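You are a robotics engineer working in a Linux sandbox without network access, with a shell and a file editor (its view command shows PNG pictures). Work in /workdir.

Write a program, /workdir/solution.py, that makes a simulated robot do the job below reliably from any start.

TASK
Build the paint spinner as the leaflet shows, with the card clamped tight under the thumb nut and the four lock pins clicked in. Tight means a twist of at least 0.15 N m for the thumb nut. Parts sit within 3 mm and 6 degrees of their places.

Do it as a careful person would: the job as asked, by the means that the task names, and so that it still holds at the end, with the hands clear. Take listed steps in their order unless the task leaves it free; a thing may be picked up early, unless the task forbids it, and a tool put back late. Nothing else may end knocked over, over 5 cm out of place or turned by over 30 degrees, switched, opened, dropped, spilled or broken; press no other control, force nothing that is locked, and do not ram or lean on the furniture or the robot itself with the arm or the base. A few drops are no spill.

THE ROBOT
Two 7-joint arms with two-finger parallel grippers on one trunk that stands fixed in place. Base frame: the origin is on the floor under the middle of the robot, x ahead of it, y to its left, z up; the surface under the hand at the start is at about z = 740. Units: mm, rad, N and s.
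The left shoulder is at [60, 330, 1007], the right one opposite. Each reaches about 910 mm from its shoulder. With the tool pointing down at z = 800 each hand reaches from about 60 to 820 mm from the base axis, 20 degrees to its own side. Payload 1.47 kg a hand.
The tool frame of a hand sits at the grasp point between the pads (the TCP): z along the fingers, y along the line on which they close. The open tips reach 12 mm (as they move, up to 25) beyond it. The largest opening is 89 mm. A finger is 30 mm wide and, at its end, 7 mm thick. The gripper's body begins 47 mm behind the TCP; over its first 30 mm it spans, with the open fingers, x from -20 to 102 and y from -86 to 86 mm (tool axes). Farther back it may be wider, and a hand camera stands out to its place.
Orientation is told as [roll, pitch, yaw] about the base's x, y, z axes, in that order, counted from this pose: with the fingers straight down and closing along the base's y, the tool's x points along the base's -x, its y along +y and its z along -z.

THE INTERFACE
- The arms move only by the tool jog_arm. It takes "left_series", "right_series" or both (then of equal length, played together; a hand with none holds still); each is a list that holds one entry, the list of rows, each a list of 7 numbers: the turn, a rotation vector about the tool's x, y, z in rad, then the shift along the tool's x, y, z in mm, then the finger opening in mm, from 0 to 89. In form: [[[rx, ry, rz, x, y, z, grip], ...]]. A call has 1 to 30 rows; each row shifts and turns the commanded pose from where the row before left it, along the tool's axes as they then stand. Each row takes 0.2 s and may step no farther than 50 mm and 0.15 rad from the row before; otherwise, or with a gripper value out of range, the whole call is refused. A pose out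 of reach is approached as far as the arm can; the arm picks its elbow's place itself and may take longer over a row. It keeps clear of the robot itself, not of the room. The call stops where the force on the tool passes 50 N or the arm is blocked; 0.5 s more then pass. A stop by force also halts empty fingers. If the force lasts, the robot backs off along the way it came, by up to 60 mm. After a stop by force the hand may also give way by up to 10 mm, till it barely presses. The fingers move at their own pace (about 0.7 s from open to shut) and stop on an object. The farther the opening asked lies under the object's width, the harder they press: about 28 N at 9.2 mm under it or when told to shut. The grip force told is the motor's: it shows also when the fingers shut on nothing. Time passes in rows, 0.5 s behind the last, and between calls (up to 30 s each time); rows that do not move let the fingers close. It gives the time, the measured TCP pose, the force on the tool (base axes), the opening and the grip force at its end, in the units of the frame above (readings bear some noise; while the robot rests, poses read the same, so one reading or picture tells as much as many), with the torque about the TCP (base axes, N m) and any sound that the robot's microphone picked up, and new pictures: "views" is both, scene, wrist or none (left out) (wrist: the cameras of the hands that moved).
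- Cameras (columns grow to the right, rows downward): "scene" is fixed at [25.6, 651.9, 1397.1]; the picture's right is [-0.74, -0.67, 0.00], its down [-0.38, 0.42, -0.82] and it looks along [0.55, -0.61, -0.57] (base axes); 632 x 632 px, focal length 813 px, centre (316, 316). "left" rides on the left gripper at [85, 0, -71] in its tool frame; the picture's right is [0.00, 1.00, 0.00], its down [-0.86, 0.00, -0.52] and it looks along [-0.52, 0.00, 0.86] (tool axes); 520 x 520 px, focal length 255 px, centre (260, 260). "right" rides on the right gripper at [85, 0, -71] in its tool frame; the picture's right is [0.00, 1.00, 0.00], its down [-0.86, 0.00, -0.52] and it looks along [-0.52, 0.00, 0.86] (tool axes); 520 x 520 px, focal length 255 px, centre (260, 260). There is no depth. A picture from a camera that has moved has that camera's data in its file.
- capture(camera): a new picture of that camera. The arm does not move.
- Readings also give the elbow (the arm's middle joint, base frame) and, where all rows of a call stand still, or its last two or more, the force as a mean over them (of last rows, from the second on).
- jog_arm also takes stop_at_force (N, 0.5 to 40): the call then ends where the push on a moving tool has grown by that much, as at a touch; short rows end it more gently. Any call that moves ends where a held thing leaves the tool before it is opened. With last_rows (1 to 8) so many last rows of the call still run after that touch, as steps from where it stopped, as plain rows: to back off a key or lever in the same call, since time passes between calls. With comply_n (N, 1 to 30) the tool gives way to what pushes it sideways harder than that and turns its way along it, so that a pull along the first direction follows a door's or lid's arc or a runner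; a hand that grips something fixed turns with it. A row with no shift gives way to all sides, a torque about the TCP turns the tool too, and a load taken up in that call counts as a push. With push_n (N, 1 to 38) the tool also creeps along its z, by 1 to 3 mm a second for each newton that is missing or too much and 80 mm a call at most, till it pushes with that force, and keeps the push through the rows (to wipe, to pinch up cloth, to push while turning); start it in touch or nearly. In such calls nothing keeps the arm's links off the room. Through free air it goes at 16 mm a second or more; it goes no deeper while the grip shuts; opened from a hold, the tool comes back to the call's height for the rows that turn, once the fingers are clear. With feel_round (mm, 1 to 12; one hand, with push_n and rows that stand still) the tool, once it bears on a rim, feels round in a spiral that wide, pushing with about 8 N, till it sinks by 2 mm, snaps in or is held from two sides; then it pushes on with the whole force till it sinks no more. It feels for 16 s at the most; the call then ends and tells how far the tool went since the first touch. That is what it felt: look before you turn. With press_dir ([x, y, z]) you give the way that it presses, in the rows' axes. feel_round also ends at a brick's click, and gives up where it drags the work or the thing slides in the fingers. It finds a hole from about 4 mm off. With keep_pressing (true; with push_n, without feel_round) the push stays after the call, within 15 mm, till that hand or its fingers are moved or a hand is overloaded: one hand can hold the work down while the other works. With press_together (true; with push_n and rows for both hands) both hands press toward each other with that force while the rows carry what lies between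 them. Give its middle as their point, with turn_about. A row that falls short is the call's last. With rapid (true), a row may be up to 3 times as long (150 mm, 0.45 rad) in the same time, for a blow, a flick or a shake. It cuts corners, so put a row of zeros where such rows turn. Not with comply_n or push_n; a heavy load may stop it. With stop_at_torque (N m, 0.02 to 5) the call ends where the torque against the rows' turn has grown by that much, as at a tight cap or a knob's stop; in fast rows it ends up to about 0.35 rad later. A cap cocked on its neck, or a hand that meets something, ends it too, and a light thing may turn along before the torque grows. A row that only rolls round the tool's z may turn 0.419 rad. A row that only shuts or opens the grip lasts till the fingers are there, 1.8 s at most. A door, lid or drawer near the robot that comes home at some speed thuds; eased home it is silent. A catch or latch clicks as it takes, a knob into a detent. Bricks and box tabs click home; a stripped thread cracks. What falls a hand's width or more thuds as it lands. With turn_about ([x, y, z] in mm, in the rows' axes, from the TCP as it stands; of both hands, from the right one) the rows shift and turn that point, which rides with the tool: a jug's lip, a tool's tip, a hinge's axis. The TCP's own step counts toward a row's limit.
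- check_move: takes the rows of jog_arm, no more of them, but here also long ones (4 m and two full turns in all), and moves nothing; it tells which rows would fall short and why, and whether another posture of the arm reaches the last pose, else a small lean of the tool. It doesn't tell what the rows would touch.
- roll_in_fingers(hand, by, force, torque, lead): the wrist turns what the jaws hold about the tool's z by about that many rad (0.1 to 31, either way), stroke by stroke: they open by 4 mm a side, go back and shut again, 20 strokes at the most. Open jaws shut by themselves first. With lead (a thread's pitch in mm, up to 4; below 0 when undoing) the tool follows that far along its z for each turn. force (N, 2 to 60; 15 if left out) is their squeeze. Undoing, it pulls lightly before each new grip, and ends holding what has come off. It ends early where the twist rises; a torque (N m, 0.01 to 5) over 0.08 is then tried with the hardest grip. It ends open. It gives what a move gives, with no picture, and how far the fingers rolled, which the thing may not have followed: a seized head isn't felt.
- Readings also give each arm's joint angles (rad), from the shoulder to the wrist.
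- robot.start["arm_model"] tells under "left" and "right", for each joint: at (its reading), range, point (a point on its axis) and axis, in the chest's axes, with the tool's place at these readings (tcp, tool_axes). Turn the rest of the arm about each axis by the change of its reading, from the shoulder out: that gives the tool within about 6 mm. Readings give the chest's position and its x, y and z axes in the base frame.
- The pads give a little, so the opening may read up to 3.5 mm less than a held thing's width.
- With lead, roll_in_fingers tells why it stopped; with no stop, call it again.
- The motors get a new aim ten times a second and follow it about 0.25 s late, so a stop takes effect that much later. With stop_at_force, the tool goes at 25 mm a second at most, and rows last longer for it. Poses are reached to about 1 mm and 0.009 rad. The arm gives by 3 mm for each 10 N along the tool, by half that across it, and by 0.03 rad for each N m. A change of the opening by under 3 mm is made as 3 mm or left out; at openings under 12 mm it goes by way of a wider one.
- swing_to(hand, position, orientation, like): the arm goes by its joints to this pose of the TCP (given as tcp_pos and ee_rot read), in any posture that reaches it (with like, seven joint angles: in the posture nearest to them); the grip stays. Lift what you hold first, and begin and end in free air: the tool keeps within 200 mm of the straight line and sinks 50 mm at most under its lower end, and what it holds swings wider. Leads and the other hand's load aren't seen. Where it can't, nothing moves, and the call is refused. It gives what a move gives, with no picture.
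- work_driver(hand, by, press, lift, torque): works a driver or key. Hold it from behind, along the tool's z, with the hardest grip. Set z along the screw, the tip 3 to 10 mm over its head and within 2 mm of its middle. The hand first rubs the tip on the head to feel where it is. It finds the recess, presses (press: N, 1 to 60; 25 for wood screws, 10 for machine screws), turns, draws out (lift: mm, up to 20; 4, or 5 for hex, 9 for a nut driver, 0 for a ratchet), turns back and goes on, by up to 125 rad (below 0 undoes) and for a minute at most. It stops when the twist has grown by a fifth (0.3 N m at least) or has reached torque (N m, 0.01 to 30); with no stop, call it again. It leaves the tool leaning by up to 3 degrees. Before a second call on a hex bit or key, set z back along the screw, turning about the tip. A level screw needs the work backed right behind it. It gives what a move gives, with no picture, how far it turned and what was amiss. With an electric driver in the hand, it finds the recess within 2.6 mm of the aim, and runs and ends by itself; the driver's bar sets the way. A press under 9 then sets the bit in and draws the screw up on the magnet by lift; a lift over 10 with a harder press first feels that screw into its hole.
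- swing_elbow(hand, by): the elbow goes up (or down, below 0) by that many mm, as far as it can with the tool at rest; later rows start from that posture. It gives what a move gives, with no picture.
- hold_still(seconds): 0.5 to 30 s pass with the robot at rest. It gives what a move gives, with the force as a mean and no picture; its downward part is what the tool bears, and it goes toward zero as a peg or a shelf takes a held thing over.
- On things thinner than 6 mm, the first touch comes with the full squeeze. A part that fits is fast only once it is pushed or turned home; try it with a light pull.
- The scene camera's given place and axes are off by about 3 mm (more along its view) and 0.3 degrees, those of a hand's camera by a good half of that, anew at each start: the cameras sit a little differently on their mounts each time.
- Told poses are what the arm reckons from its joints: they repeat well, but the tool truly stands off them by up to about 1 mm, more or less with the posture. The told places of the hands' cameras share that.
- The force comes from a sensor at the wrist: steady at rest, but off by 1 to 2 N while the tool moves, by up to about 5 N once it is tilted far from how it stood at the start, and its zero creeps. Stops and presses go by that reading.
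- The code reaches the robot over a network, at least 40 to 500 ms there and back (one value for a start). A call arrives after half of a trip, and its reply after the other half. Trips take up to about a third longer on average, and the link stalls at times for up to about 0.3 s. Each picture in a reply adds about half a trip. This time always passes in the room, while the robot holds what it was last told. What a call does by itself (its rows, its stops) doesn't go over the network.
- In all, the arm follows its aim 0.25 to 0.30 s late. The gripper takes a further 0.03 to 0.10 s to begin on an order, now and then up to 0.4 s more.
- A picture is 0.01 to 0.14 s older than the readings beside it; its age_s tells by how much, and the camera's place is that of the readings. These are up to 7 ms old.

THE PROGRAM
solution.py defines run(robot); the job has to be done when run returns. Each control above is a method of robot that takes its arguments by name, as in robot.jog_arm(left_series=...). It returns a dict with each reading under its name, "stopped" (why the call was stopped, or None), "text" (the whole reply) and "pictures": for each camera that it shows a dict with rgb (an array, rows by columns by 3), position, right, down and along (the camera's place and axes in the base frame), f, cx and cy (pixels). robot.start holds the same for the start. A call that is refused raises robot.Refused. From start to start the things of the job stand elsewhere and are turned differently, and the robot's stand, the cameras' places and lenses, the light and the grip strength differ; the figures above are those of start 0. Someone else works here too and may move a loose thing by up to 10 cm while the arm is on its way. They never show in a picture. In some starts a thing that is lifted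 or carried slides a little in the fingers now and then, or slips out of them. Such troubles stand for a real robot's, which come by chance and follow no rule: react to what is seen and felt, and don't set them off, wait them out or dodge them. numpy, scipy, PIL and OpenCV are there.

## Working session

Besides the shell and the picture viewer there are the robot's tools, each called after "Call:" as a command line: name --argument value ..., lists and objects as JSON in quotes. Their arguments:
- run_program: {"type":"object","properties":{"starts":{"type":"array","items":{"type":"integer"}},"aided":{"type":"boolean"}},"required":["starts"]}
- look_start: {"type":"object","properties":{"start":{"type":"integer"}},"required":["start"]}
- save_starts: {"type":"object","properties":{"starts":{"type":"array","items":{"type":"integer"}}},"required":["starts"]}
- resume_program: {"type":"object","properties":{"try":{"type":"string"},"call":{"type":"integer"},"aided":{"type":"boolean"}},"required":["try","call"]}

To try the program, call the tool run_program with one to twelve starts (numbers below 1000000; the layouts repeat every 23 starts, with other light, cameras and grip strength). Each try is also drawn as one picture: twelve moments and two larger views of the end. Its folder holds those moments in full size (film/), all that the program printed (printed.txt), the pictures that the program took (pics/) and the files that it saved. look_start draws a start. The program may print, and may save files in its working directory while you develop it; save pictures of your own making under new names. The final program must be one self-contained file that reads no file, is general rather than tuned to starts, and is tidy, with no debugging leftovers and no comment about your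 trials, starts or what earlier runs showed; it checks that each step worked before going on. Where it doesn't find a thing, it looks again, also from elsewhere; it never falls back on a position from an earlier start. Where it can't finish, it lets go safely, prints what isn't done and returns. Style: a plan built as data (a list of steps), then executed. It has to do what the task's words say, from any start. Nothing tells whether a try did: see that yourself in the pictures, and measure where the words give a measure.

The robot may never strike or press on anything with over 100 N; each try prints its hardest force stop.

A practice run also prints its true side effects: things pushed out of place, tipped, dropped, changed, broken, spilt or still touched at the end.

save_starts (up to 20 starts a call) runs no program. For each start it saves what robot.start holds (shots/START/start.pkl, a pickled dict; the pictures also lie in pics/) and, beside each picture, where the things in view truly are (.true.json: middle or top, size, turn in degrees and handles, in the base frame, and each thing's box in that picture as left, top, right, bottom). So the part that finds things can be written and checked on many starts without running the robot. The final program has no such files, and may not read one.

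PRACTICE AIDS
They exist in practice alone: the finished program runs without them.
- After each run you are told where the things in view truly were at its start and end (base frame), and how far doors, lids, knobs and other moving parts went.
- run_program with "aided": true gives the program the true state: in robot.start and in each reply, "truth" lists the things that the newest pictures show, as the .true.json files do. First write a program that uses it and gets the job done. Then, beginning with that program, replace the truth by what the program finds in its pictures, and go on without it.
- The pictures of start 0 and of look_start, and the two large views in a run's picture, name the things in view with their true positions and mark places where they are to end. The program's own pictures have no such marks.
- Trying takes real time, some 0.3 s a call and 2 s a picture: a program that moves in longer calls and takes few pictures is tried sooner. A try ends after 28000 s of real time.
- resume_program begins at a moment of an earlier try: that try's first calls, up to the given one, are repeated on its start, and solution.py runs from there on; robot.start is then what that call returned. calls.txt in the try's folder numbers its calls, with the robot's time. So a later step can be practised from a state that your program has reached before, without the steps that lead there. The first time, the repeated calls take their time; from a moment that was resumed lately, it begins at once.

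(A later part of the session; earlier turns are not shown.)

Call:
run_program --starts '[24,30,39,41,43,44,48,51,55,57,60,61]' --aided true

```text
start 24: the program ran to its end; ended at 1631 s after 1026 calls; force stops 0; side effects: none; picture: runs/047_start24/film.png
truly, at the start (base frame, mm): spinner base middle [663.0, -125.0, 768.0], turned -176.0 degrees; drip tub middle [706.0, 91.0, 755.0], turned 66.0 degrees; thrust bearing middle [562.0, -40.0, 745.0], turned -128.0 degrees; spinner platter middle [507.0, 226.0, 757.0], turned -31.0 degrees; spin card middle [511.0, -272.0, 759.0], turned -86.0 degrees; splash collar middle [726.0, -357.0, 759.0], turned -179.0 degrees; thumb nut middle [417.0, -256.0, 747.0], turned -31.0 degrees; lock pin middle [702.0, -28.0, 747.0], turned -72.0 degrees; lock pin middle [487.0, 9.0, 747.0], turned -47.0 degrees; lock pin middle [606.0, -473.0, 747.0], turned 133.0 degrees; lock pin middle [573.0, -414.0, 747.0], turned 152.0 degrees; card rest middle [511.0, -272.0, 749.0], turned -86.0 degrees; platter rest middle [505.0, 75.0, 749.0], turned -90.0 degrees; pin holder middle [505.0, -100.0, 748.0], turned -90.0 degrees
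truly, at the end (base frame, mm): spinner base middle [591.0, -50.0, 768.0], turned 180.0 degrees; drip tub middle [591.0, -50.0, 777.0], turned 0.0 degrees; spinner platter middle [590.0, -50.0, 801.0], turned -55.0 degrees; spin card middle [591.0, -49.0, 802.0], turned -64.0 degrees; splash collar middle [591.0, -50.0, 806.0], turned -180.0 degrees; thumb nut middle [590.0, -50.0, 810.0], turned -42.0 degrees; lock pin middle [533.0, 7.0, 797.0], turned 12.0 degrees; lock pin middle [537.0, 123.0, 751.0], turned -168.0 degrees; lock pin middle [648.0, 8.0, 797.0], turned -46.0 degrees; pin holder middle [505.0, -100.0, 748.0], turned -90.0 degrees; platter rest middle [505.0, 74.0, 749.0], turned -90.0 degrees; card rest middle [511.0, -272.0, 749.0], turned -88.0 degrees
[683] near right lug: the right hand was stopped: stopped in row 9 (right hand): the held thing left the t
[690] near right lug: the pin does not lie as it seemed
[744] near right lug: the pin is not to be seen
[798] near right lug: the pin is not to be seen
[852] near right lug: the pin is not to be seen
[911] near right lug: the pin is not to be seen
[967] near right lug: the pin is not to be seen
[1023] near right lug: the pin is not to be seen
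[1026] Not done: near right lug; take the hands away
calls 1026 time 1631.0

start 30: the program ran to its end; ended at 1036 s after 651 calls; force stops 0; side effects: none; picture: runs/047_start30/film.png
truly, at the start (base frame, mm): spinner base middle [602.0, 65.0, 768.0], turned -91.0 degrees; drip tub middle [653.0, 231.0, 755.0], turned -14.0 degrees; thrust bearing middle [705.0, 466.0, 745.0], turned -11.0 degrees; spinner platter middle [487.0, 481.0, 757.0], turned -53.0 degrees; spin card middle [457.0, -68.0, 759.0], turned -88.0 degrees; splash collar middle [612.0, -118.0, 759.0], turned -84.0 degrees; thumb nut middle [376.0, -63.0, 747.0], turned 11.0 degrees; lock pin middle [520.0, 173.0, 747.0], turned 25.0 degrees; lock pin middle [425.0, -268.0, 747.0], turned -21.0 degrees; lock pin middle [484.0, -220.0, 747.0], turned -46.0 degrees; lock pin middle [720.0, -18.0, 747.0], turned -54.0 degrees; card rest middle [457.0, -68.0, 749.0], turned -88.0 degrees; pin holder middle [455.0, 100.0, 748.0], turned -90.0 degrees; platter rest middle [455.0, 275.0, 749.0], turned -90.0 degrees
truly, at the end (base frame, mm): spinner base middle [555.0, 49.0, 768.0], turned -90.0 degrees; drip tub middle [554.0, 49.0, 777.0], turned 0.0 degrees; spinner platter middle [555.0, 48.0, 801.0], turned -119.0 degrees; spin card middle [555.0, 47.0, 802.0], turned -120.0 degrees; splash collar middle [554.0, 49.0, 806.0], turned -90.0 degrees; thumb nut middle [555.0, 48.0, 810.0], turned -22.0 degrees; lock pin middle [497.0, 105.0, 797.0], turned 27.0 degrees; lock pin middle [611.0, 106.0, 797.0], turned -48.0 degrees; lock pin middle [612.0, -8.0, 797.0], turned 72.0 degrees; lock pin middle [497.0, -9.0, 798.0], turned -13.0 degrees; pin holder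 middle [455.0, 100.0, 748.0], turned -90.0 degrees; card rest middle [456.0, -70.0, 749.0], turned -90.0 degrees; platter rest middle [455.0, 275.0, 749.0], turned -90.0 degrees
[170] thumb nut on the stud: the right hand was stopped: stopped in row 5 (right hand): the held thing lef
[651] The paint spinner is built.
calls 651 time 1035.9

start 39: the program ran to its end; ended at 994 s after 660 calls; force stops 0; side effects: none; picture: runs/047_start39/film.png
truly, at the start (base frame, mm): spinner base middle [691.0, 154.0, 768.0], turned -97.0 degrees; drip tub middle [771.0, 402.0, 755.0], turned -68.0 degrees; thrust bearing middle [601.0, 512.0, 745.0], turned 148.0 degrees; spinner platter middle [510.0, 282.0, 765.0], turned -96.0 degrees; spin card middle [490.0, -67.0, 759.0], turned -79.0 degrees; splash collar middle [686.0, -32.0, 759.0], turned 125.0 degrees; thumb nut middle [517.0, -217.0, 747.0], turned 60.0 degrees; lock pin middle [576.0, 173.0, 747.0], turned -84.0 degrees; lock pin middle [436.0, 119.0, 747.0], turned 45.0 degrees; lock pin middle [515.0, 446.0, 747.0], turned 131.0 degrees; lock pin middle [604.0, -247.0, 747.0], turned -57.0 degrees; card rest middle [490.0, -67.0, 749.0], turned -79.0 degrees; platter rest middle [508.0, 256.0, 749.0], turned -126.0 degrees; pin holder middle [505.0, 100.0, 748.0], turned -90.0 degrees
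truly, at the end (base frame, mm): spinner base middle [624.0, -1.0, 768.0], turned -90.0 degrees; drip tub middle [623.0, -1.0, 777.0], turned -90.0 degrees; spinner platter middle [624.0, -1.0, 801.0], turned -139.0 degrees; spin card middle [623.0, 0.0, 802.0], turned -70.0 degrees; splash collar middle [624.0, -1.0, 806.0], turned -179.0 degrees; thumb nut middle [624.0, -1.0, 810.0], turned 28.0 degrees; lock pin middle [567.0, -59.0, 797.0], turned -29.0 degrees; lock pin middle [566.0, 56.0, 797.0], turned 30.0 degrees; lock pin middle [681.0, -58.0, 797.0], turned 48.0 degrees; lock pin middle [680.0, 56.0, 797.0], turned -46.0 degrees; pin holder middle [505.0, 100.0, 748.0], turned -90.0 degrees; card rest middle [489.0, -70.0, 749.0], turned -79.0 degrees; platter rest middle [508.0, 256.0, 749.0], turned -126.0 degrees
[50] stand the base there: the base is not where it was
[660] The paint spinner is built.
calls 660 time 993.8

start 41: the program ran to its end; ended at 1062 s after 702 calls; force stops 0; side effects: none; picture: runs/047_start41/film.png
truly, at the start (base frame, mm): spinner base middle [760.0, 75.0, 768.0], turned 121.0 degrees; drip tub middle [707.0, 362.0, 755.0], turned 120.0 degrees; thrust bearing middle [500.0, 432.0, 745.0], turned -173.0 degrees; spinner platter middle [531.0, 334.0, 757.0], turned -156.0 degrees; spin card middle [555.0, -125.0, 759.0], turned -90.0 degrees; splash collar middle [758.0, -175.0, 759.0], turned 180.0 degrees; thumb nut middle [463.0, -177.0, 747.0], turned -38.0 degrees; lock pin middle [595.0, -218.0, 747.0], turned -163.0 degrees; lock pin middle [471.0, -74.0, 747.0], turned -34.0 degrees; lock pin middle [699.0, -43.0, 747.0], turned -154.0 degrees; lock pin middle [615.0, 36.0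, 747.0], turned 166.0 degrees; card rest middle [555.0, -125.0, 749.0], turned -90.0 degrees; platter rest middle [555.0, 225.0, 749.0], turned -90.0 degrees; pin holder middle [555.0, 50.0, 748.0], turned -90.0 degrees
truly, at the end (base frame, mm): spinner base middle [640.0, 1.0, 768.0], turned 89.0 degrees; drip tub middle [639.0, 0.0, 777.0], turned 89.0 degrees; spinner platter middle [639.0, 1.0, 801.0], turned 165.0 degrees; spin card middle [640.0, 2.0, 802.0], turned -96.0 degrees; splash collar middle [640.0, 0.0, 806.0], turned 179.0 degrees; thumb nut middle [639.0, 1.0, 810.0], turned -50.0 degrees; lock pin middle [583.0, 59.0, 797.0], turned 28.0 degrees; lock pin middle [581.0, -56.0, 798.0], turned -29.0 degrees; lock pin middle [698.0, 57.0, 797.0], turned -60.0 degrees; lock pin middle [696.0, -58.0, 797.0], turned 60.0 degrees; card rest middle [554.0, -128.0, 749.0], turned -92.0 degrees; platter rest middle [555.0, 225.0, 749.0], turned -90.0 degrees; pin holder middle [555.0, 50.0, 748.0], turned -90.0 degrees
[702] The paint spinner is built.
calls 702 time 1062.2

start 43: the program ran to its end; ended at 1777 s after 1211 calls; force stops 0; side effects: none; picture: runs/047_start43/film.png
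truly, at the start (base frame, mm): spinner base middle [704.0, 15.0, 768.0], turned 105.0 degrees; drip tub middle [690.0, 347.0, 755.0], turned -84.0 degrees; thrust bearing middle [489.0, 37.0, 745.0], turned -167.0 degrees; spinner platter middle [506.0, 154.0, 757.0], turned 68.0 degrees; spin card middle [601.0, -161.0, 759.0], turned -98.0 degrees; splash collar middle [771.0, -277.0, 759.0], turned 35.0 degrees; thumb nut middle [737.0, -131.0, 747.0], turned 1.0 degrees; lock pin middle [474.0, 261.0, 747.0], turned 172.0 degrees; lock pin middle [548.0, -317.0, 747.0], turned 6.0 degrees; lock pin middle [802.0, -103.0, 747.0], turned -141.0 degrees; lock pin middle [482.0, -246.0, 747.0], turned 29.0 degrees; platter rest middle [557.0, 176.0, 749.0], turned -90.0 degrees; pin holder middle [555.0, 0.0, 748.0], turned -90.0 degrees; card rest middle [601.0, -161.0, 749.0], turned -98.0 degrees
truly, at the end (base frame, mm): drip tub middle [638.0, -1.0, 777.0], turned -91.0 degrees; spinner platter middle [639.0, 0.0, 801.0], turned 34.0 degrees; spin card middle [639.0, 0.0, 802.0], turned -108.0 degrees; splash collar middle [638.0, -1.0, 807.0], turned 89.0 degrees; thumb nut middle [639.0, 0.0, 810.0], turned -7.0 degrees; lock pin middle [496.0, 47.0, 751.0], turned -35.0 degrees; lock pin middle [694.0, -59.0, 797.0], turned 29.0 degrees; lock pin middle [582.0, 58.0, 797.0], turned -22.0 degrees; lock pin middle [696.0, 56.0, 797.0], turned -47.0 degrees; platter rest middle [557.0, 176.0, 749.0], turned -90.0 degrees; card rest middle [600.0, -164.0, 749.0], turned -96.0 degrees; pin holder middle [555.0, 0.0, 748.0], turned -90.0 degrees
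[110] platter on the bearing: the platter slipped out of the fingers
[122] platter on the bearing: the left hand was stopped: stopped in row 5 (left hand): the held thing left
[204] thumb nut on the stud: the nut slipped out of the fingers
[380] far left lug: the right hand was stopped: stopped in row 16 (right hand): the held thing left the to
[473] far right lug: the left hand was stopped: stopped in row 14 (left hand): the held thing left the too
[479] far right lug: the pin does not lie as it seemed
[616] far right lug: the pin does not go in
[818] near right lug: the pin is not to be seen
[873] near right lug: the pin is not to be seen
[929] near right lug: the pin is not to be seen
[985] near right lug: the pin is not to be seen
[1041] near right lug: the pin is not to be seen
[1097] near right lug: the pin is not to be seen
[1152] near right lug: the pin is not to be seen
[1206] near right lug: the pin is not to be seen
[1211] Not done: near right lug; take the hands away
calls 1211 time 1776.9

start 44: the program ran to its end; ended at 1219 s after 728 calls; force stops 0; side effects: none; picture: runs/047_start44/film.png
truly, at the start (base frame, mm): spinner base middle [611.0, -34.0, 768.0], turned -67.0 degrees; drip tub middle [647.0, 173.0, 755.0], turned 169.0 degrees; thrust bearing middle [600.0, 335.0, 745.0], turned -98.0 degrees; spinner platter middle [434.0, 236.0, 757.0], turned 98.0 degrees; spin card middle [455.0, -211.0, 759.0], turned -115.0 degrees; splash collar middle [651.0, -329.0, 759.0], turned -17.0 degrees; thumb nut middle [375.0, -320.0, 747.0], turned 13.0 degrees; lock pin middle [358.0, -120.0, 747.0], turned 83.0 degrees; lock pin middle [422.0, 58.0, 747.0], turned 54.0 degrees; lock pin middle [412.0, -434.0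, 747.0], turned -28.0 degrees; lock pin middle [468.0, -306.0, 747.0], turned -26.0 degrees; platter rest middle [455.0, 125.0, 749.0], turned -90.0 degrees; pin holder middle [455.0, -50.0, 748.0], turned -90.0 degrees; card rest middle [455.0, -211.0, 749.0], turned -115.0 degrees
truly, at the end (base frame, mm): spinner base middle [540.0, 1.0, 768.0], turned -90.0 degrees; drip tub middle [540.0, 1.0, 777.0], turned 180.0 degrees; spinner platter middle [540.0, 1.0, 801.0], turned 35.0 degrees; spin card middle [539.0, 0.0, 802.0], turned 133.0 degrees; splash collar middle [540.0, 1.0, 806.0], turned 0.0 degrees; thumb nut middle [540.0, 1.0, 810.0], turned -39.0 degrees; lock pin middle [597.0, -56.0, 797.0], turned 50.0 degrees; lock pin middle [483.0, -56.0, 797.0], turned -8.0 degrees; lock pin middle [598.0, 58.0, 797.0], turned -46.0 degrees; lock pin middle [483.0, 59.0, 797.0], turned 46.0 degrees; card rest middle [453.0, -210.0, 749.0], turned -115.0 degrees; platter rest middle [455.0, 125.0, 749.0], turned -90.0 degrees; pin holder middle [455.0, -50.0, 748.0], turned -90.0 degrees
[42] stand the base there: the right hand was stopped: stopped in row 4 (right hand): the held thing left
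[727] The paint spinner is built.
calls 727 time 1219.0

start 48: the program ran to its end; ended at 997 s after 671 calls; force stops 0; side effects: none; picture: runs/047_start48/film.png
truly, at the start (base frame, mm): spinner base middle [683.0, -37.0, 768.0], turned 179.0 degrees; drip tub middle [650.0, 194.0, 755.0], turned 92.0 degrees; thrust bearing middle [451.0, -145.0, 745.0], turned 70.0 degrees; spinner platter middle [457.0, 126.0, 758.0], turned -112.0 degrees; spin card middle [494.0, -241.0, 759.0], turned -87.0 degrees; splash collar middle [576.0, -412.0, 759.0], turned -48.0 degrees; thumb nut middle [664.0, -144.0, 747.0], turned 18.0 degrees; lock pin middle [457.0, 295.0, 747.0], turned 97.0 degrees; lock pin middle [591.0, -152.0, 747.0], turned -16.0 degrees; lock pin middle [419.0, -99.0, 747.0], turned 8.0 degrees; lock pin middle [615.0, -213.0, 747.0], turned 2.0 degrees; platter rest middle [505.0, 125.0, 749.0], turned -90.0 degrees; card rest middle [494.0, -241.0, 749.0], turned -87.0 degrees; pin holder middle [505.0, -50.0, 748.0], turned -90.0 degrees
truly, at the end (base frame, mm): spinner base middle [590.0, -2.0, 768.0], turned 180.0 degrees; drip tub middle [590.0, -2.0, 777.0], turned 90.0 degrees; spinner platter middle [589.0, -2.0, 801.0], turned -113.0 degrees; spin card middle [590.0, -1.0, 802.0], turned -58.0 degrees; splash collar middle [590.0, -2.0, 806.0], turned 0.0 degrees; thumb nut middle [589.0, -2.0, 810.0], turned 13.0 degrees; lock pin middle [647.0, -58.0, 797.0], turned 45.0 degrees; lock pin middle [647.0, 56.0, 797.0], turned -47.0 degrees; lock pin middle [532.0, 55.0, 797.0], turned 28.0 degrees; lock pin middle [533.0, -59.0, 797.0], turned -42.0 degrees; platter rest middle [505.0, 125.0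, 749.0], turned -90.0 degrees; card rest middle [493.0, -241.0, 749.0], turned -88.0 degrees; pin holder middle [505.0, -50.0, 748.0], turned -90.0 degrees
[671] The paint spinner is built.
calls 671 time 996.6

start 51: the program ran to its end; ended at 1162 s after 626 calls; force stops 0; side effects: none; picture: runs/047_start51/film.png
truly, at the start (base frame, mm): spinner base middle [596.0, -44.0, 768.0], turned 3.0 degrees; drip tub middle [621.0, 243.0, 755.0], turned 11.0 degrees; thrust bearing middle [383.0, 8.0, 745.0], turned -171.0 degrees; spinner platter middle [443.0, 322.0, 757.0], turned -15.0 degrees; spin card middle [421.0, -261.0, 759.0], turned -79.0 degrees; splash collar middle [624.0, -287.0, 759.0], turned 127.0 degrees; thumb nut middle [393.0, -119.0, 747.0], turned -172.0 degrees; lock pin middle [653.0, 135.0, 747.0], turned 107.0 degrees; lock pin middle [611.0, 138.0, 747.0], turned -177.0 degrees; lock pin middle [379.0, -45.0, 747.0], turned 61.0 degrees; lock pin middle [515.0, -416.0, 747.0], turned -65.0 degrees; platter rest middle [455.0, 125.0, 749.0], turned -90.0 degrees; card rest middle [421.0, -261.0, 749.0], turned -79.0 degrees; pin holder middle [455.0, -50.0, 748.0], turned -90.0 degrees
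truly, at the end (base frame, mm): spinner base middle [541.0, 1.0, 768.0], turned 0.0 degrees; drip tub middle [540.0, 1.0, 777.0], turned 1.0 degrees; spinner platter middle [540.0, 1.0, 801.0], turned -45.0 degrees; spin card middle [541.0, 2.0, 802.0], turned -49.0 degrees; splash collar middle [540.0, 1.0, 806.0], turned 91.0 degrees; thumb nut middle [540.0, 1.0, 810.0], turned -178.0 degrees; lock pin middle [598.0, -56.0, 797.0], turned 45.0 degrees; lock pin middle [484.0, -57.0, 797.0], turned -28.0 degrees; lock pin middle [483.0, 58.0, 797.0], turned 32.0 degrees; lock pin middle [597.0, 59.0, 797.0], turned -45.0 degrees; platter rest middle [455.0, 125.0, 749.0], turned -90.0 degrees; card rest middle [419.0, -264.0, 749.0], turned -80.0 degrees; pin holder middle [455.0, -50.0, 748.0], turned -90.0 degrees
[626] The paint spinner is built.
calls 626 time 1162.1

start 55: the program ran to its end; ended at 1189 s after 679 calls; force stops 0; side effects: none; picture: runs/047_start55/film.png
truly, at the start (base frame, mm): spinner base middle [630.0, -44.0, 768.0], turned -174.0 degrees; drip tub middle [657.0, 193.0, 755.0], turned -103.0 degrees; thrust bearing middle [492.0, 289.0, 745.0], turned -75.0 degrees; spinner platter middle [446.0, 102.0, 765.0], turned -90.0 degrees; spin card middle [438.0, -212.0, 759.0], turned -92.0 degrees; splash collar middle [548.0, -497.0, 759.0], turned -140.0 degrees; thumb nut middle [435.0, -327.0, 747.0], turned 133.0 degrees; lock pin middle [749.0, 31.0, 747.0], turned -62.0 degrees; lock pin middle [364.0, 207.0, 747.0], turned -67.0 degrees; lock pin middle [500.0, 177.0, 747.0], turned -171.0 degrees; lock pin middle [649.0, 74.0, 747.0], turned 63.0 degrees; platter rest middle [446.0, 102.0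, 749.0], turned -90.0 degrees; card rest middle [438.0, -212.0, 749.0], turned -92.0 degrees; pin holder middle [455.0, -50.0, 748.0], turned -90.0 degrees
truly, at the end (base frame, mm): spinner base middle [556.0, -9.0, 768.0], turned -180.0 degrees; drip tub middle [556.0, -9.0, 777.0], turned -90.0 degrees; spinner platter middle [555.0, -9.0, 801.0], turned -89.0 degrees; spin card middle [555.0, -8.0, 802.0], turned -121.0 degrees; splash collar middle [556.0, -9.0, 806.0], turned -180.0 degrees; thumb nut middle [555.0, -9.0, 810.0], turned 147.0 degrees; lock pin middle [499.0, -66.0, 797.0], turned -44.0 degrees; lock pin middle [498.0, 48.0, 797.0], turned 28.0 degrees; lock pin middle [613.0, 49.0, 797.0], turned -57.0 degrees; lock pin middle [613.0, -66.0, 797.0], turned 58.0 degrees; card rest middle [438.0, -213.0, 749.0], turned -90.0 degrees; platter rest middle [446.0, 103.0, 749.0], turned -90.0 degrees; pin holder middle [455.0, -50.0, 748.0], turned -90.0 degrees
[105] platter on the bearing: the platter slipped out of the fingers
[679] The paint spinner is built.
calls 679 time 1188.8

start 57: the program ran to its end; ended at 1527 s after 923 calls; force stops 0; side effects: none; picture: runs/047_start57/film.png
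truly, at the start (base frame, mm): spinner base middle [638.0, 26.0, 768.0], turned -25.0 degrees; drip tub middle [668.0, 390.0, 755.0], turned -141.0 degrees; thrust bearing middle [532.0, 354.0, 745.0], turned 59.0 degrees; spinner platter middle [448.0, 204.0, 757.0], turned 3.0 degrees; spin card middle [564.0, -192.0, 759.0], turned -99.0 degrees; splash collar middle [742.0, -267.0, 759.0], turned 155.0 degrees; thumb nut middle [447.0, -175.0, 747.0], turned -104.0 degrees; lock pin middle [725.0, 149.0, 747.0], turned -102.0 degrees; lock pin middle [694.0, -137.0, 747.0], turned -44.0 degrees; lock pin middle [569.0, 153.0, 747.0], turned 8.0 degrees; lock pin middle [433.0, 5.0, 747.0], turned -82.0 degrees; platter rest middle [505.0, 225.0, 749.0], turned -90.0 degrees; pin holder middle [505.0, 50.0, 748.0], turned -90.0 degrees; card rest middle [564.0, -192.0, 749.0], turned -99.0 degrees; spinner leaflet middle [897.0, 146.0, 873.0], turned -95.0 degrees
truly, at the end (base frame, mm): spinner base middle [591.0, -1.0, 768.0], turned 0.0 degrees; drip tub middle [591.0, 0.0, 777.0], turned -179.0 degrees; spinner platter middle [590.0, -1.0, 801.0], turned -9.0 degrees; spin card middle [591.0, 0.0, 802.0], turned -97.0 degrees; splash collar middle [591.0, 0.0, 806.0], turned -180.0 degrees; thumb nut middle [590.0, -1.0, 810.0], turned -108.0 degrees; lock pin middle [533.0, 56.0, 797.0], turned 27.0 degrees; platter rest middle [505.0, 225.0, 749.0], turned -90.0 degrees; pin holder middle [505.0, 50.0, 748.0], turned -90.0 degrees; card rest middle [564.0, -195.0, 749.0], turned -97.0 degrees
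[87] bearing on the spindle: the left hand was stopped: stopped in row 7 (left hand): the held thing left
[597] near right lug: the left hand was stopped: stopped in row 13 (left hand): the held thing left the to
[603] near right lug: the pin does not lie as it seemed
[653] near right lug: the pin is not to be seen
[704] near right lug: the pin is not to be seen
[755] near right lug: the pin is not to be seen
[810] near right lug: the pin is not to be seen
[865] near right lug: the pin is not to be seen
[920] near right lug: the pin is not to be seen
[923] Not done: near right lug; take the hands away
calls 923 time 1526.6

start 60: the program ran to its end; ended at 1326 s after 702 calls; force stops 0; side effects: none; picture: runs/047_start60/film.png
truly, at the start (base frame, mm): spinner base middle [710.0, 106.0, 768.0], turned -177.0 degrees; drip tub middle [837.0, 282.0, 755.0], turned 116.0 degrees; thrust bearing middle [497.0, 260.0, 745.0], turned 105.0 degrees; spinner platter middle [512.0, 195.0, 758.0], turned -37.0 degrees; spin card middle [514.0, -203.0, 759.0], turned -80.0 degrees; splash collar middle [737.0, -74.0, 759.0], turned -40.0 degrees; thumb nut middle [701.0, -299.0, 747.0], turned -68.0 degrees; lock pin middle [546.0, -110.0, 747.0], turned 157.0 degrees; lock pin middle [469.0, -90.0, 747.0], turned -110.0 degrees; lock pin middle [484.0, 22.0, 747.0], turned 101.0 degrees; lock pin middle [617.0, -254.0, 747.0], turned -155.0 degrees; card rest middle [514.0, -203.0, 749.0], turned -80.0 degrees; pin holder middle [555.0, 0.0, 748.0], turned -90.0 degrees; platter rest middle [555.0, 175.0, 749.0], turned -90.0 degrees
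truly, at the end (base frame, mm): spinner base middle [639.0, 0.0, 768.0], turned -180.0 degrees; drip tub middle [639.0, 0.0, 777.0], turned 0.0 degrees; spinner platter middle [639.0, 0.0, 801.0], turned -67.0 degrees; spin card middle [639.0, 0.0, 802.0], turned -77.0 degrees; splash collar middle [638.0, -1.0, 806.0], turned 0.0 degrees; thumb nut middle [639.0, 0.0, 810.0], turned -81.0 degrees; lock pin middle [581.0, -58.0, 797.0], turned -27.0 degrees; lock pin middle [581.0, 57.0, 797.0], turned 28.0 degrees; lock pin middle [696.0, -57.0, 797.0], turned 51.0 degrees; lock pin middle [696.0, 57.0, 797.0], turned -47.0 degrees; card rest middle [513.0, -205.0, 749.0], turned -81.0 degrees; platter rest middle [555.0, 175.0, 749.0], turned -90.0 degrees; pin holder middle [555.0, 0.0, 748.0], turned -90.0 degrees
[702] The paint spinner is built.
calls 702 time 1325.5

start 61: the program ran to its end; ended at 1281 s after 716 calls; force stops 0; side effects: none; picture: runs/047_start61/film.png
truly, at the start (base frame, mm): spinner base middle [717.0, 76.0, 768.0], turned -14.0 degrees; drip tub middle [721.0, 262.0, 755.0], turned 81.0 degrees; thrust bearing middle [525.0, 304.0, 745.0], turned 142.0 degrees; spinner platter middle [490.0, 220.0, 758.0], turned 96.0 degrees; spin card middle [516.0, -112.0, 759.0], turned -93.0 degrees; splash collar middle [669.0, -108.0, 759.0], turned 83.0 degrees; thumb nut middle [728.0, -307.0, 747.0], turned -109.0 degrees; lock pin middle [475.0, 344.0, 747.0], turned -142.0 degrees; lock pin middle [614.0, -251.0, 747.0], turned 72.0 degrees; lock pin middle [680.0, -222.0, 747.0], turned 40.0 degrees; lock pin middle [455.0, 47.0, 747.0], turned -28.0 degrees; card rest middle [516.0, -112.0, 749.0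], turned -93.0 degrees; pin holder middle [505.0, 50.0, 748.0], turned -90.0 degrees; platter rest middle [531.0, 196.0, 749.0], turned -80.0 degrees
truly, at the end (base frame, mm): spinner base middle [590.0, 69.0, 768.0], turned 0.0 degrees; drip tub middle [589.0, 69.0, 777.0], turned 90.0 degrees; spinner platter middle [590.0, 69.0, 801.0], turned 64.0 degrees; spin card middle [590.0, 68.0, 802.0], turned -121.0 degrees; splash collar middle [589.0, 69.0, 806.0], turned 90.0 degrees; thumb nut middle [590.0, 69.0, 810.0], turned -115.0 degrees; lock pin middle [647.0, 12.0, 797.0], turned 47.0 degrees; lock pin middle [647.0, 126.0, 797.0], turned -43.0 degrees; lock pin middle [532.0, 126.0, 797.0], turned 28.0 degrees; lock pin middle [532.0, 12.0, 797.0], turned -43.0 degrees; card rest middle [515.0, -114.0, 749.0], turned -91.0 degrees; platter rest middle [531.0, 196.0, 749.0], turned -80.0 degrees; pin holder middle [505.0, 50.0, 748.0], turned -90.0 degrees
[716] The paint spinner is built.
calls 716 time 1280.8
```

```bash
cd /workdir; for r in 24 57; do echo "--- $r"; awk '/near right lug: the .* hand was stopped/{c=1} c&&c++<26' runs/047_start$r/trace.txt | sed 's/T\[[^]]*\]//;s/ q\[[^]]*\]//;s/  */ /g' | cut -c1-190; grep -B3 "!! .*near right lug: the .* hand was stopped" runs/047_start$r/trace.txt | head -3| cut -c1-100; done; echo --- 43; grep -A22 "hand was stopped" runs/047_start43/trace.txt | sed 's/T\[[^]]*\]//;s/ q\[[^]]*\]//;s/  */ /g' | cut -c1-190 | sed -n 24,200p
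```

```text
--- 24
!! click a pin into the near right lug: the right hand was stopped: stopped in row 9 (right hand): the held thing left the tool; the commanded pose is now the measured one
 684 1118s r look_over>travel>follow p[521.9 98.7 950.1] w0.0 F[1.1 0.8 0.4] 
 look #89 call 686 right
 687 1124s r park>travel>follow p[ 500.6 -420. 959.6] w0.0 F[0.8 0.7 0.3] 
 688 1129s l take>travel>follow p[548. 140.9 797.8] w18.0 F[ 0.2 -0.8 -0.1] 
 look #90 call 690 left
 fit measure pin p[539.72 127.2 746.6 ] moved [0.09 0.3 0. ] turned 1.8 tilt 0.0 q0.59 err [ 2.4 3.6 -4.4] tilt180 dyaw -133.6
 fit measure pin p[539.71 127.2 746.6 ] moved [0.09 0.3 0. ] turned 1.7 tilt 0.0 q0.59 err [ 2.4 3.6 -4.4] tilt180 dyaw -133.6
 fit lies_otherwise standing pin p[537.18 122.97 740. ] moved [-0.13 -0.01 0. ] turned 0.0 tilt 0.0 q1.00
!! click a pin into the near right lug: the pin does not lie as it seemed
 691 1136s l overlook>travel>follow p[ 470.1 260.7 1020.1] w18.0 F[-0.3 -1. 0.1] 
 look #91 call 693 left
 694 1140s l overlook>travel>follow p[ 660.1 219.7 1020.2] w18.0 F[-0.4 -0.6 0.3] 
 look #92 call 696 left
 697 1144s l park>travel>follow p[500.3 420.3 960.3] w18.0 F[ 0.1 -1. -0.1] 
 698 1147s r overlook>travel>follow p[ 470.7 -258.9 1019.5] w0.0 F[0.8 0.5 0.2] 
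 look #93 call 700 right
 701 1152s r overlook>travel>follow p[ 660.9 -220.3 1018.7] w0.0 F[1. 1. 0.3] 
 look #94 call 703 right
 704 1156s r park>travel>follow p[ 499.5 -419.5 960.6] w0.0 F[ 0.8 0.7 -0.1] 
 705 1158s l overlook>travel>follow p[440. 380.8 930.6] w18.0 F[ 0. -0.7 0.1] 
 look #95 call 707 left
 708 1163s l overlook>travel>follow p[620.9 380.1 930.3] w18.0 F[-0.4 -0.6 0.2] 
 look #96 call 710 left
 711 1167s l overlook>travel>follow p[660.5 291.3 940.3] w18.0 F[-0.5 -0.3 0.3] 
     fit note_load pin p[549.06 182.35 865.53] moved [ 0.54 -0.04 -0.03] turned 0.0 tilt 45.1 q0.96 
   682 1112s l park>travel>follow p[500.2 421.1 959.6] w14.8 F[ 0.1 -0.9  0. ] T[0.12 0.01 0.  ] q[-
   683 1114s r stand_pin>travel>follow p[547.8  81.4 883.3] w0.0 F[0.7 0.2 0.6] T[-0.07  0.09  0.06]
--- 57
!! click a pin into the near right lug: the left hand was stopped: stopped in row 13 (left hand): the held thing left the tool; the commanded pose is now the measured one
 598 1015s l look_over>travel>follow p[659.4 165.9 950. ] w0.0 F[ 0. -0.8 -1.4] 
 look #77 call 600 left
 601 1022s l take>travel>follow p[731.1 122.3 797.8] w18.0 F[-0.1 0.2 -0.7] 
 look #78 call 603 left
 fit measure pin p[720.69 135.47 746.6 ] moved [0.22 0.74 0. ] turned 1.9 tilt 0.0 q0.68 err [ 3.3 -3. -4.4] tilt180 dyaw -132.5
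 fit measure pin p[720.69 135.48 746.6 ] moved [ 0.24 -0.1 0. ] turned 1.9 tilt 0.0 q0.68 err [ 3.3 -3. -4.4] tilt180 dyaw -132.4
 fit lies_otherwise standing pin p[717.41 139. 740. ] moved [ 0.01 -0.03 0. ] turned 0.0 tilt 0.0 q1.00
!! click a pin into the near right lug: the pin does not lie as it seemed
 604 1029s l overlook>travel>follow p[ 469.3 259.5 1018.7] w18.0 F[ 0.5 -0.2 -1. ] 
 look #79 call 606 left
 607 1034s l overlook>travel>follow p[ 660. 219.1 1019.4] w18.0 F[-0.4 -0.6 -1.5] 
 look #80 call 609 left
 610 1038s l park>travel>follow p[498.9 419.2 960. ] w18.0 F[ 0.2 0.2 -0.8] 
 611 1041s r overlook>travel>follow p[ 469.6 -260. 1020.3] w0.0 F[-0.1 -0.6 -0.2] 
 look #81 call 613 right
 614 1046s r overlook>travel>follow p[ 660.3 -219.7 1020.3] w0.0 F[ 0.3 -0.5 0.1] 
 look #82 call 616 right
 617 1050s r park>travel>follow p[ 499.6 -420. 960.3] w0.0 F[-0.4 -0.3 -0.1] 
 618 1053s l overlook>travel>follow p[439.1 379.2 929.3] w18.0 F[ 0.3 0.3 -0.9] 
 look #83 call 620 left
 621 1057s l overlook>travel>follow p[620.1 379.6 929.8] w18.0 F[ 0.3 0.1 -1.2] 
 look #84 call 623 left
 624 1060s l overlook>travel>follow p[646.7 318.9 937.3] w18.0 F[ 0.4 -0.7 -1.7] 
 625 1062s l overlook>travel>follow p[673.5 260.2 943.4] w18.0 F[ 0.4 -0.2 -1.7] 
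     fit note_load pin p[724.06 148.41 746.6 ] moved [ 0.12  0.27 -0.  ] turned 0.0 tilt 0.0 q0.86 e
   596 1009s l take_for>take>shift p[720.6 131.3 789.1] w5.6 F[-0.1  0.1 -0.8] T[-0.02  0.   -0.02] 
   597 1012s l pass_pin>travel>follow p[683.8 169.5 824.5] w0.0 F[-0.3 -0.2 -0.2] T[ 0.04 -0.04  0.0
--- 43
--
!! click a pin into the far left lug: the right hand was stopped: stopped in row 16 (right hand): the held thing left the tool; the commanded pose is now the measured one
 381 581s r look_over>travel>follow p[ 492.3 -252.9 950.9] w0.0 F[-0.2 0.3 0.3] 
 look #53 call 383 right
 384 586s r take>travel>follow p[ 491.5 -176.8 798.6] w18.0 F[-0.1 0.3 0.4] 
 look #54 call 386 right
 fit measure pin p[ 492.76 -192.92 746.6 ] moved [-0.44 0.33 0. ] turned 0.7 tilt 0.0 q1.00 err [-0.2 0.4 -0.4] tilt90 dyaw -90.6
 fit measure pin p[ 492.76 -192.92 746.6 ] moved [ 0.16 -0.23 0. ] turned 0.7 tilt 0.0 q1.00 err [-0.2 0.4 -0.4] tilt90 dyaw -90.6
 fit lies_otherwise standing pin p[ 493.15 -197.93 740. ] moved [-0.06 -0.14 0. ] turned 0.0 tilt 0.0 q0.73
 387 588s r take_for>take>settle p[ 491.8 -176.6 798.6] w18.0 F[0.1 0.4 0.3] 
 388 590s r fetch_pin>take_for>take p[ 491.5 -176.8 767.6] w18.0 F[0. 0.6 0.5] 
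 389 592s r take_for>take>set_grip p[ 491.4 -176.8 767.7] w5.6 F[-0.1 0.6 0.6] 
 look #55 call 391 right
 fit note_load pin p[ 493.21 -193.17 746.6 ] moved [ 0.02 -0.3 0. ] turned 0.0 tilt 0.0 q0.97 err [ 0.3 0.2 -0.4] tilt90 dyaw -91.6
 392 594s r take_for>take>shift p[ 490.7 -176.8 789.5] w5.6 F[-0.2 0.6 0.3] 
 393 601s r pass_pin>travel>follow p[ 516.8 -258.7 869.3] w5.6 F[ 0. -0.6 -0.9] 
 look #56 call 395 right
 fit <genexpr> pin p[ 516.82 -231.94 864.86] moved [-0.04 -0. -1.15] turned 0.0 tilt 45.0 q0.93 err [-0.2 0.5 -1.7] tilt45 dyaw -1.5
 fit <genexpr> pin p[ 516.83 -231.93 864.57] moved [-0.04 0. 1.56] turned 0.0 tilt 45.0 q0.93 err [-0.2 0.5 -2. ] tilt45 dyaw -1.5
 fit <genexpr> pin p[ 516.83 -231.93 864.21] moved [-0.03 0. 4.2 ] turned 0.0 tilt 45.0 q0.93 err [-0.2 0.5 -2.3] tilt45 dyaw -1.5
 fit <genexpr> pin p[ 516.85 -231.93 863.64] moved [-0.01 0.01 6.63] turned 0.0 tilt 45.0 q0.93 err [-0.1 0.5 -2.9] tilt45 dyaw -1.5
 396 607s l pass_pin>travel>follow p[ 455.3 -187.6 909.4] w26.0 F[-0.9 -0.2 -0.5] 
 look #57 call 398 left
 399 610s l _run_module_as_main>lock>pass_pin p[ 525.4 -194.3 901.6] w26.0 F[-0.9 0. -0.2] 
--
!! click a pin into the far right lug: the left hand was stopped: stopped in row 14 (left hand): the held thing left the tool; the commanded pose is now the measured one
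 474 725s l look_over>travel>follow p[475.1 248. 949.9] w0.0 F[ 0.4 0.1 -0.3] 
 look #67 call 476 left
 477 730s l take>travel>follow p[493.2 24.4 797.9] w18.0 F[0.4 0. 0.2] 
 look #68 call 479 left
 fit measure pin p[495.43 41.33 746.6 ] moved [-1.05 0.89 0. ] turned 1.2 tilt 0.0 q0.62 err [-0.4 -5. -4.4] tilt180 dyaw -67.3
 fit measure pin p[495.43 41.33 746.6 ] moved [-0.23 -0.56 0. ] turned 1.2 tilt 0.0 q0.62 err [-0.4 -5. -4.4] tilt180 dyaw -67.3
 fit lies_otherwise standing pin p[496.31 46. 740. ] moved [-0.08 -0.08 0. ] turned 0.0 tilt 0.0 q0.95
!! click a pin into the far right lug: the pin does not lie as it seemed
 480 736s l park>travel>follow p[497.9 421.2 959.1] w18.0 F[ 0.1 -0.2 0.1] 
 481 739s r take>travel>follow p[ 542.4 -317.5 798.2] w22.9 F[-0.4 0.4 0.2] 
 look #69 call 483 right
 fit measure pin p[ 548.17 -317.01 746.6 ] moved [-0.69 -0.05 0. ] turned 0.5 tilt 0.0 q0.96 err [-0.5 -0.1 -0.4] tilt90 dyaw 0.7
 fit measure pin p[ 548.17 -317.01 746.6 ] moved [-0.01 0.03 0. ] turned 0.5 tilt 0.0 q0.96 err [-0.5 -0.1 -0.4] tilt90 dyaw 0.7
 fit lies_otherwise standing pin p[ 542.48 -317.72 740. ] moved [-1.64 -0.24 0. ] turned 0.0 tilt 0.0 q0.59
 484 742s r take_for>set_aside>take p[ 542.4 -317.8 766.9] w22.9 F[-0.3 0.3 0.5] 
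 485 743s r set_aside>take>settle p[ 542.2 -317.8 766.9] w22.9 F[-0.2 0.5 0.2] 
 486 744s r set_aside>take>settle p[ 542.9 -317.7 767. ] w22.9 F[-0.2 0.5 0.2] 
 487 744s r set_aside>take>settle p[ 543.1 -317.3 767.1] w22.9 F[-0.5 0.7 0.2] 
 488 745s r set_aside>take>settle p[ 542.4 -317.8 767. ] w22.9 F[-0.4 0.5 -0.1] 
 489 746s r set_aside>take>set_grip p[ 542.4 -317.7 767.1] w13.9 F[-0.7 0.8 0.1] 
 look #70 call 491 right
 fit note_load pin p[ 548. -317.06 746.6 ] moved [-0.17 -0.03 0. ] turned 0.0 tilt 0.0 q0.70 err [-0.6 0.9 -0.4] tilt90 dyaw 40.7
```

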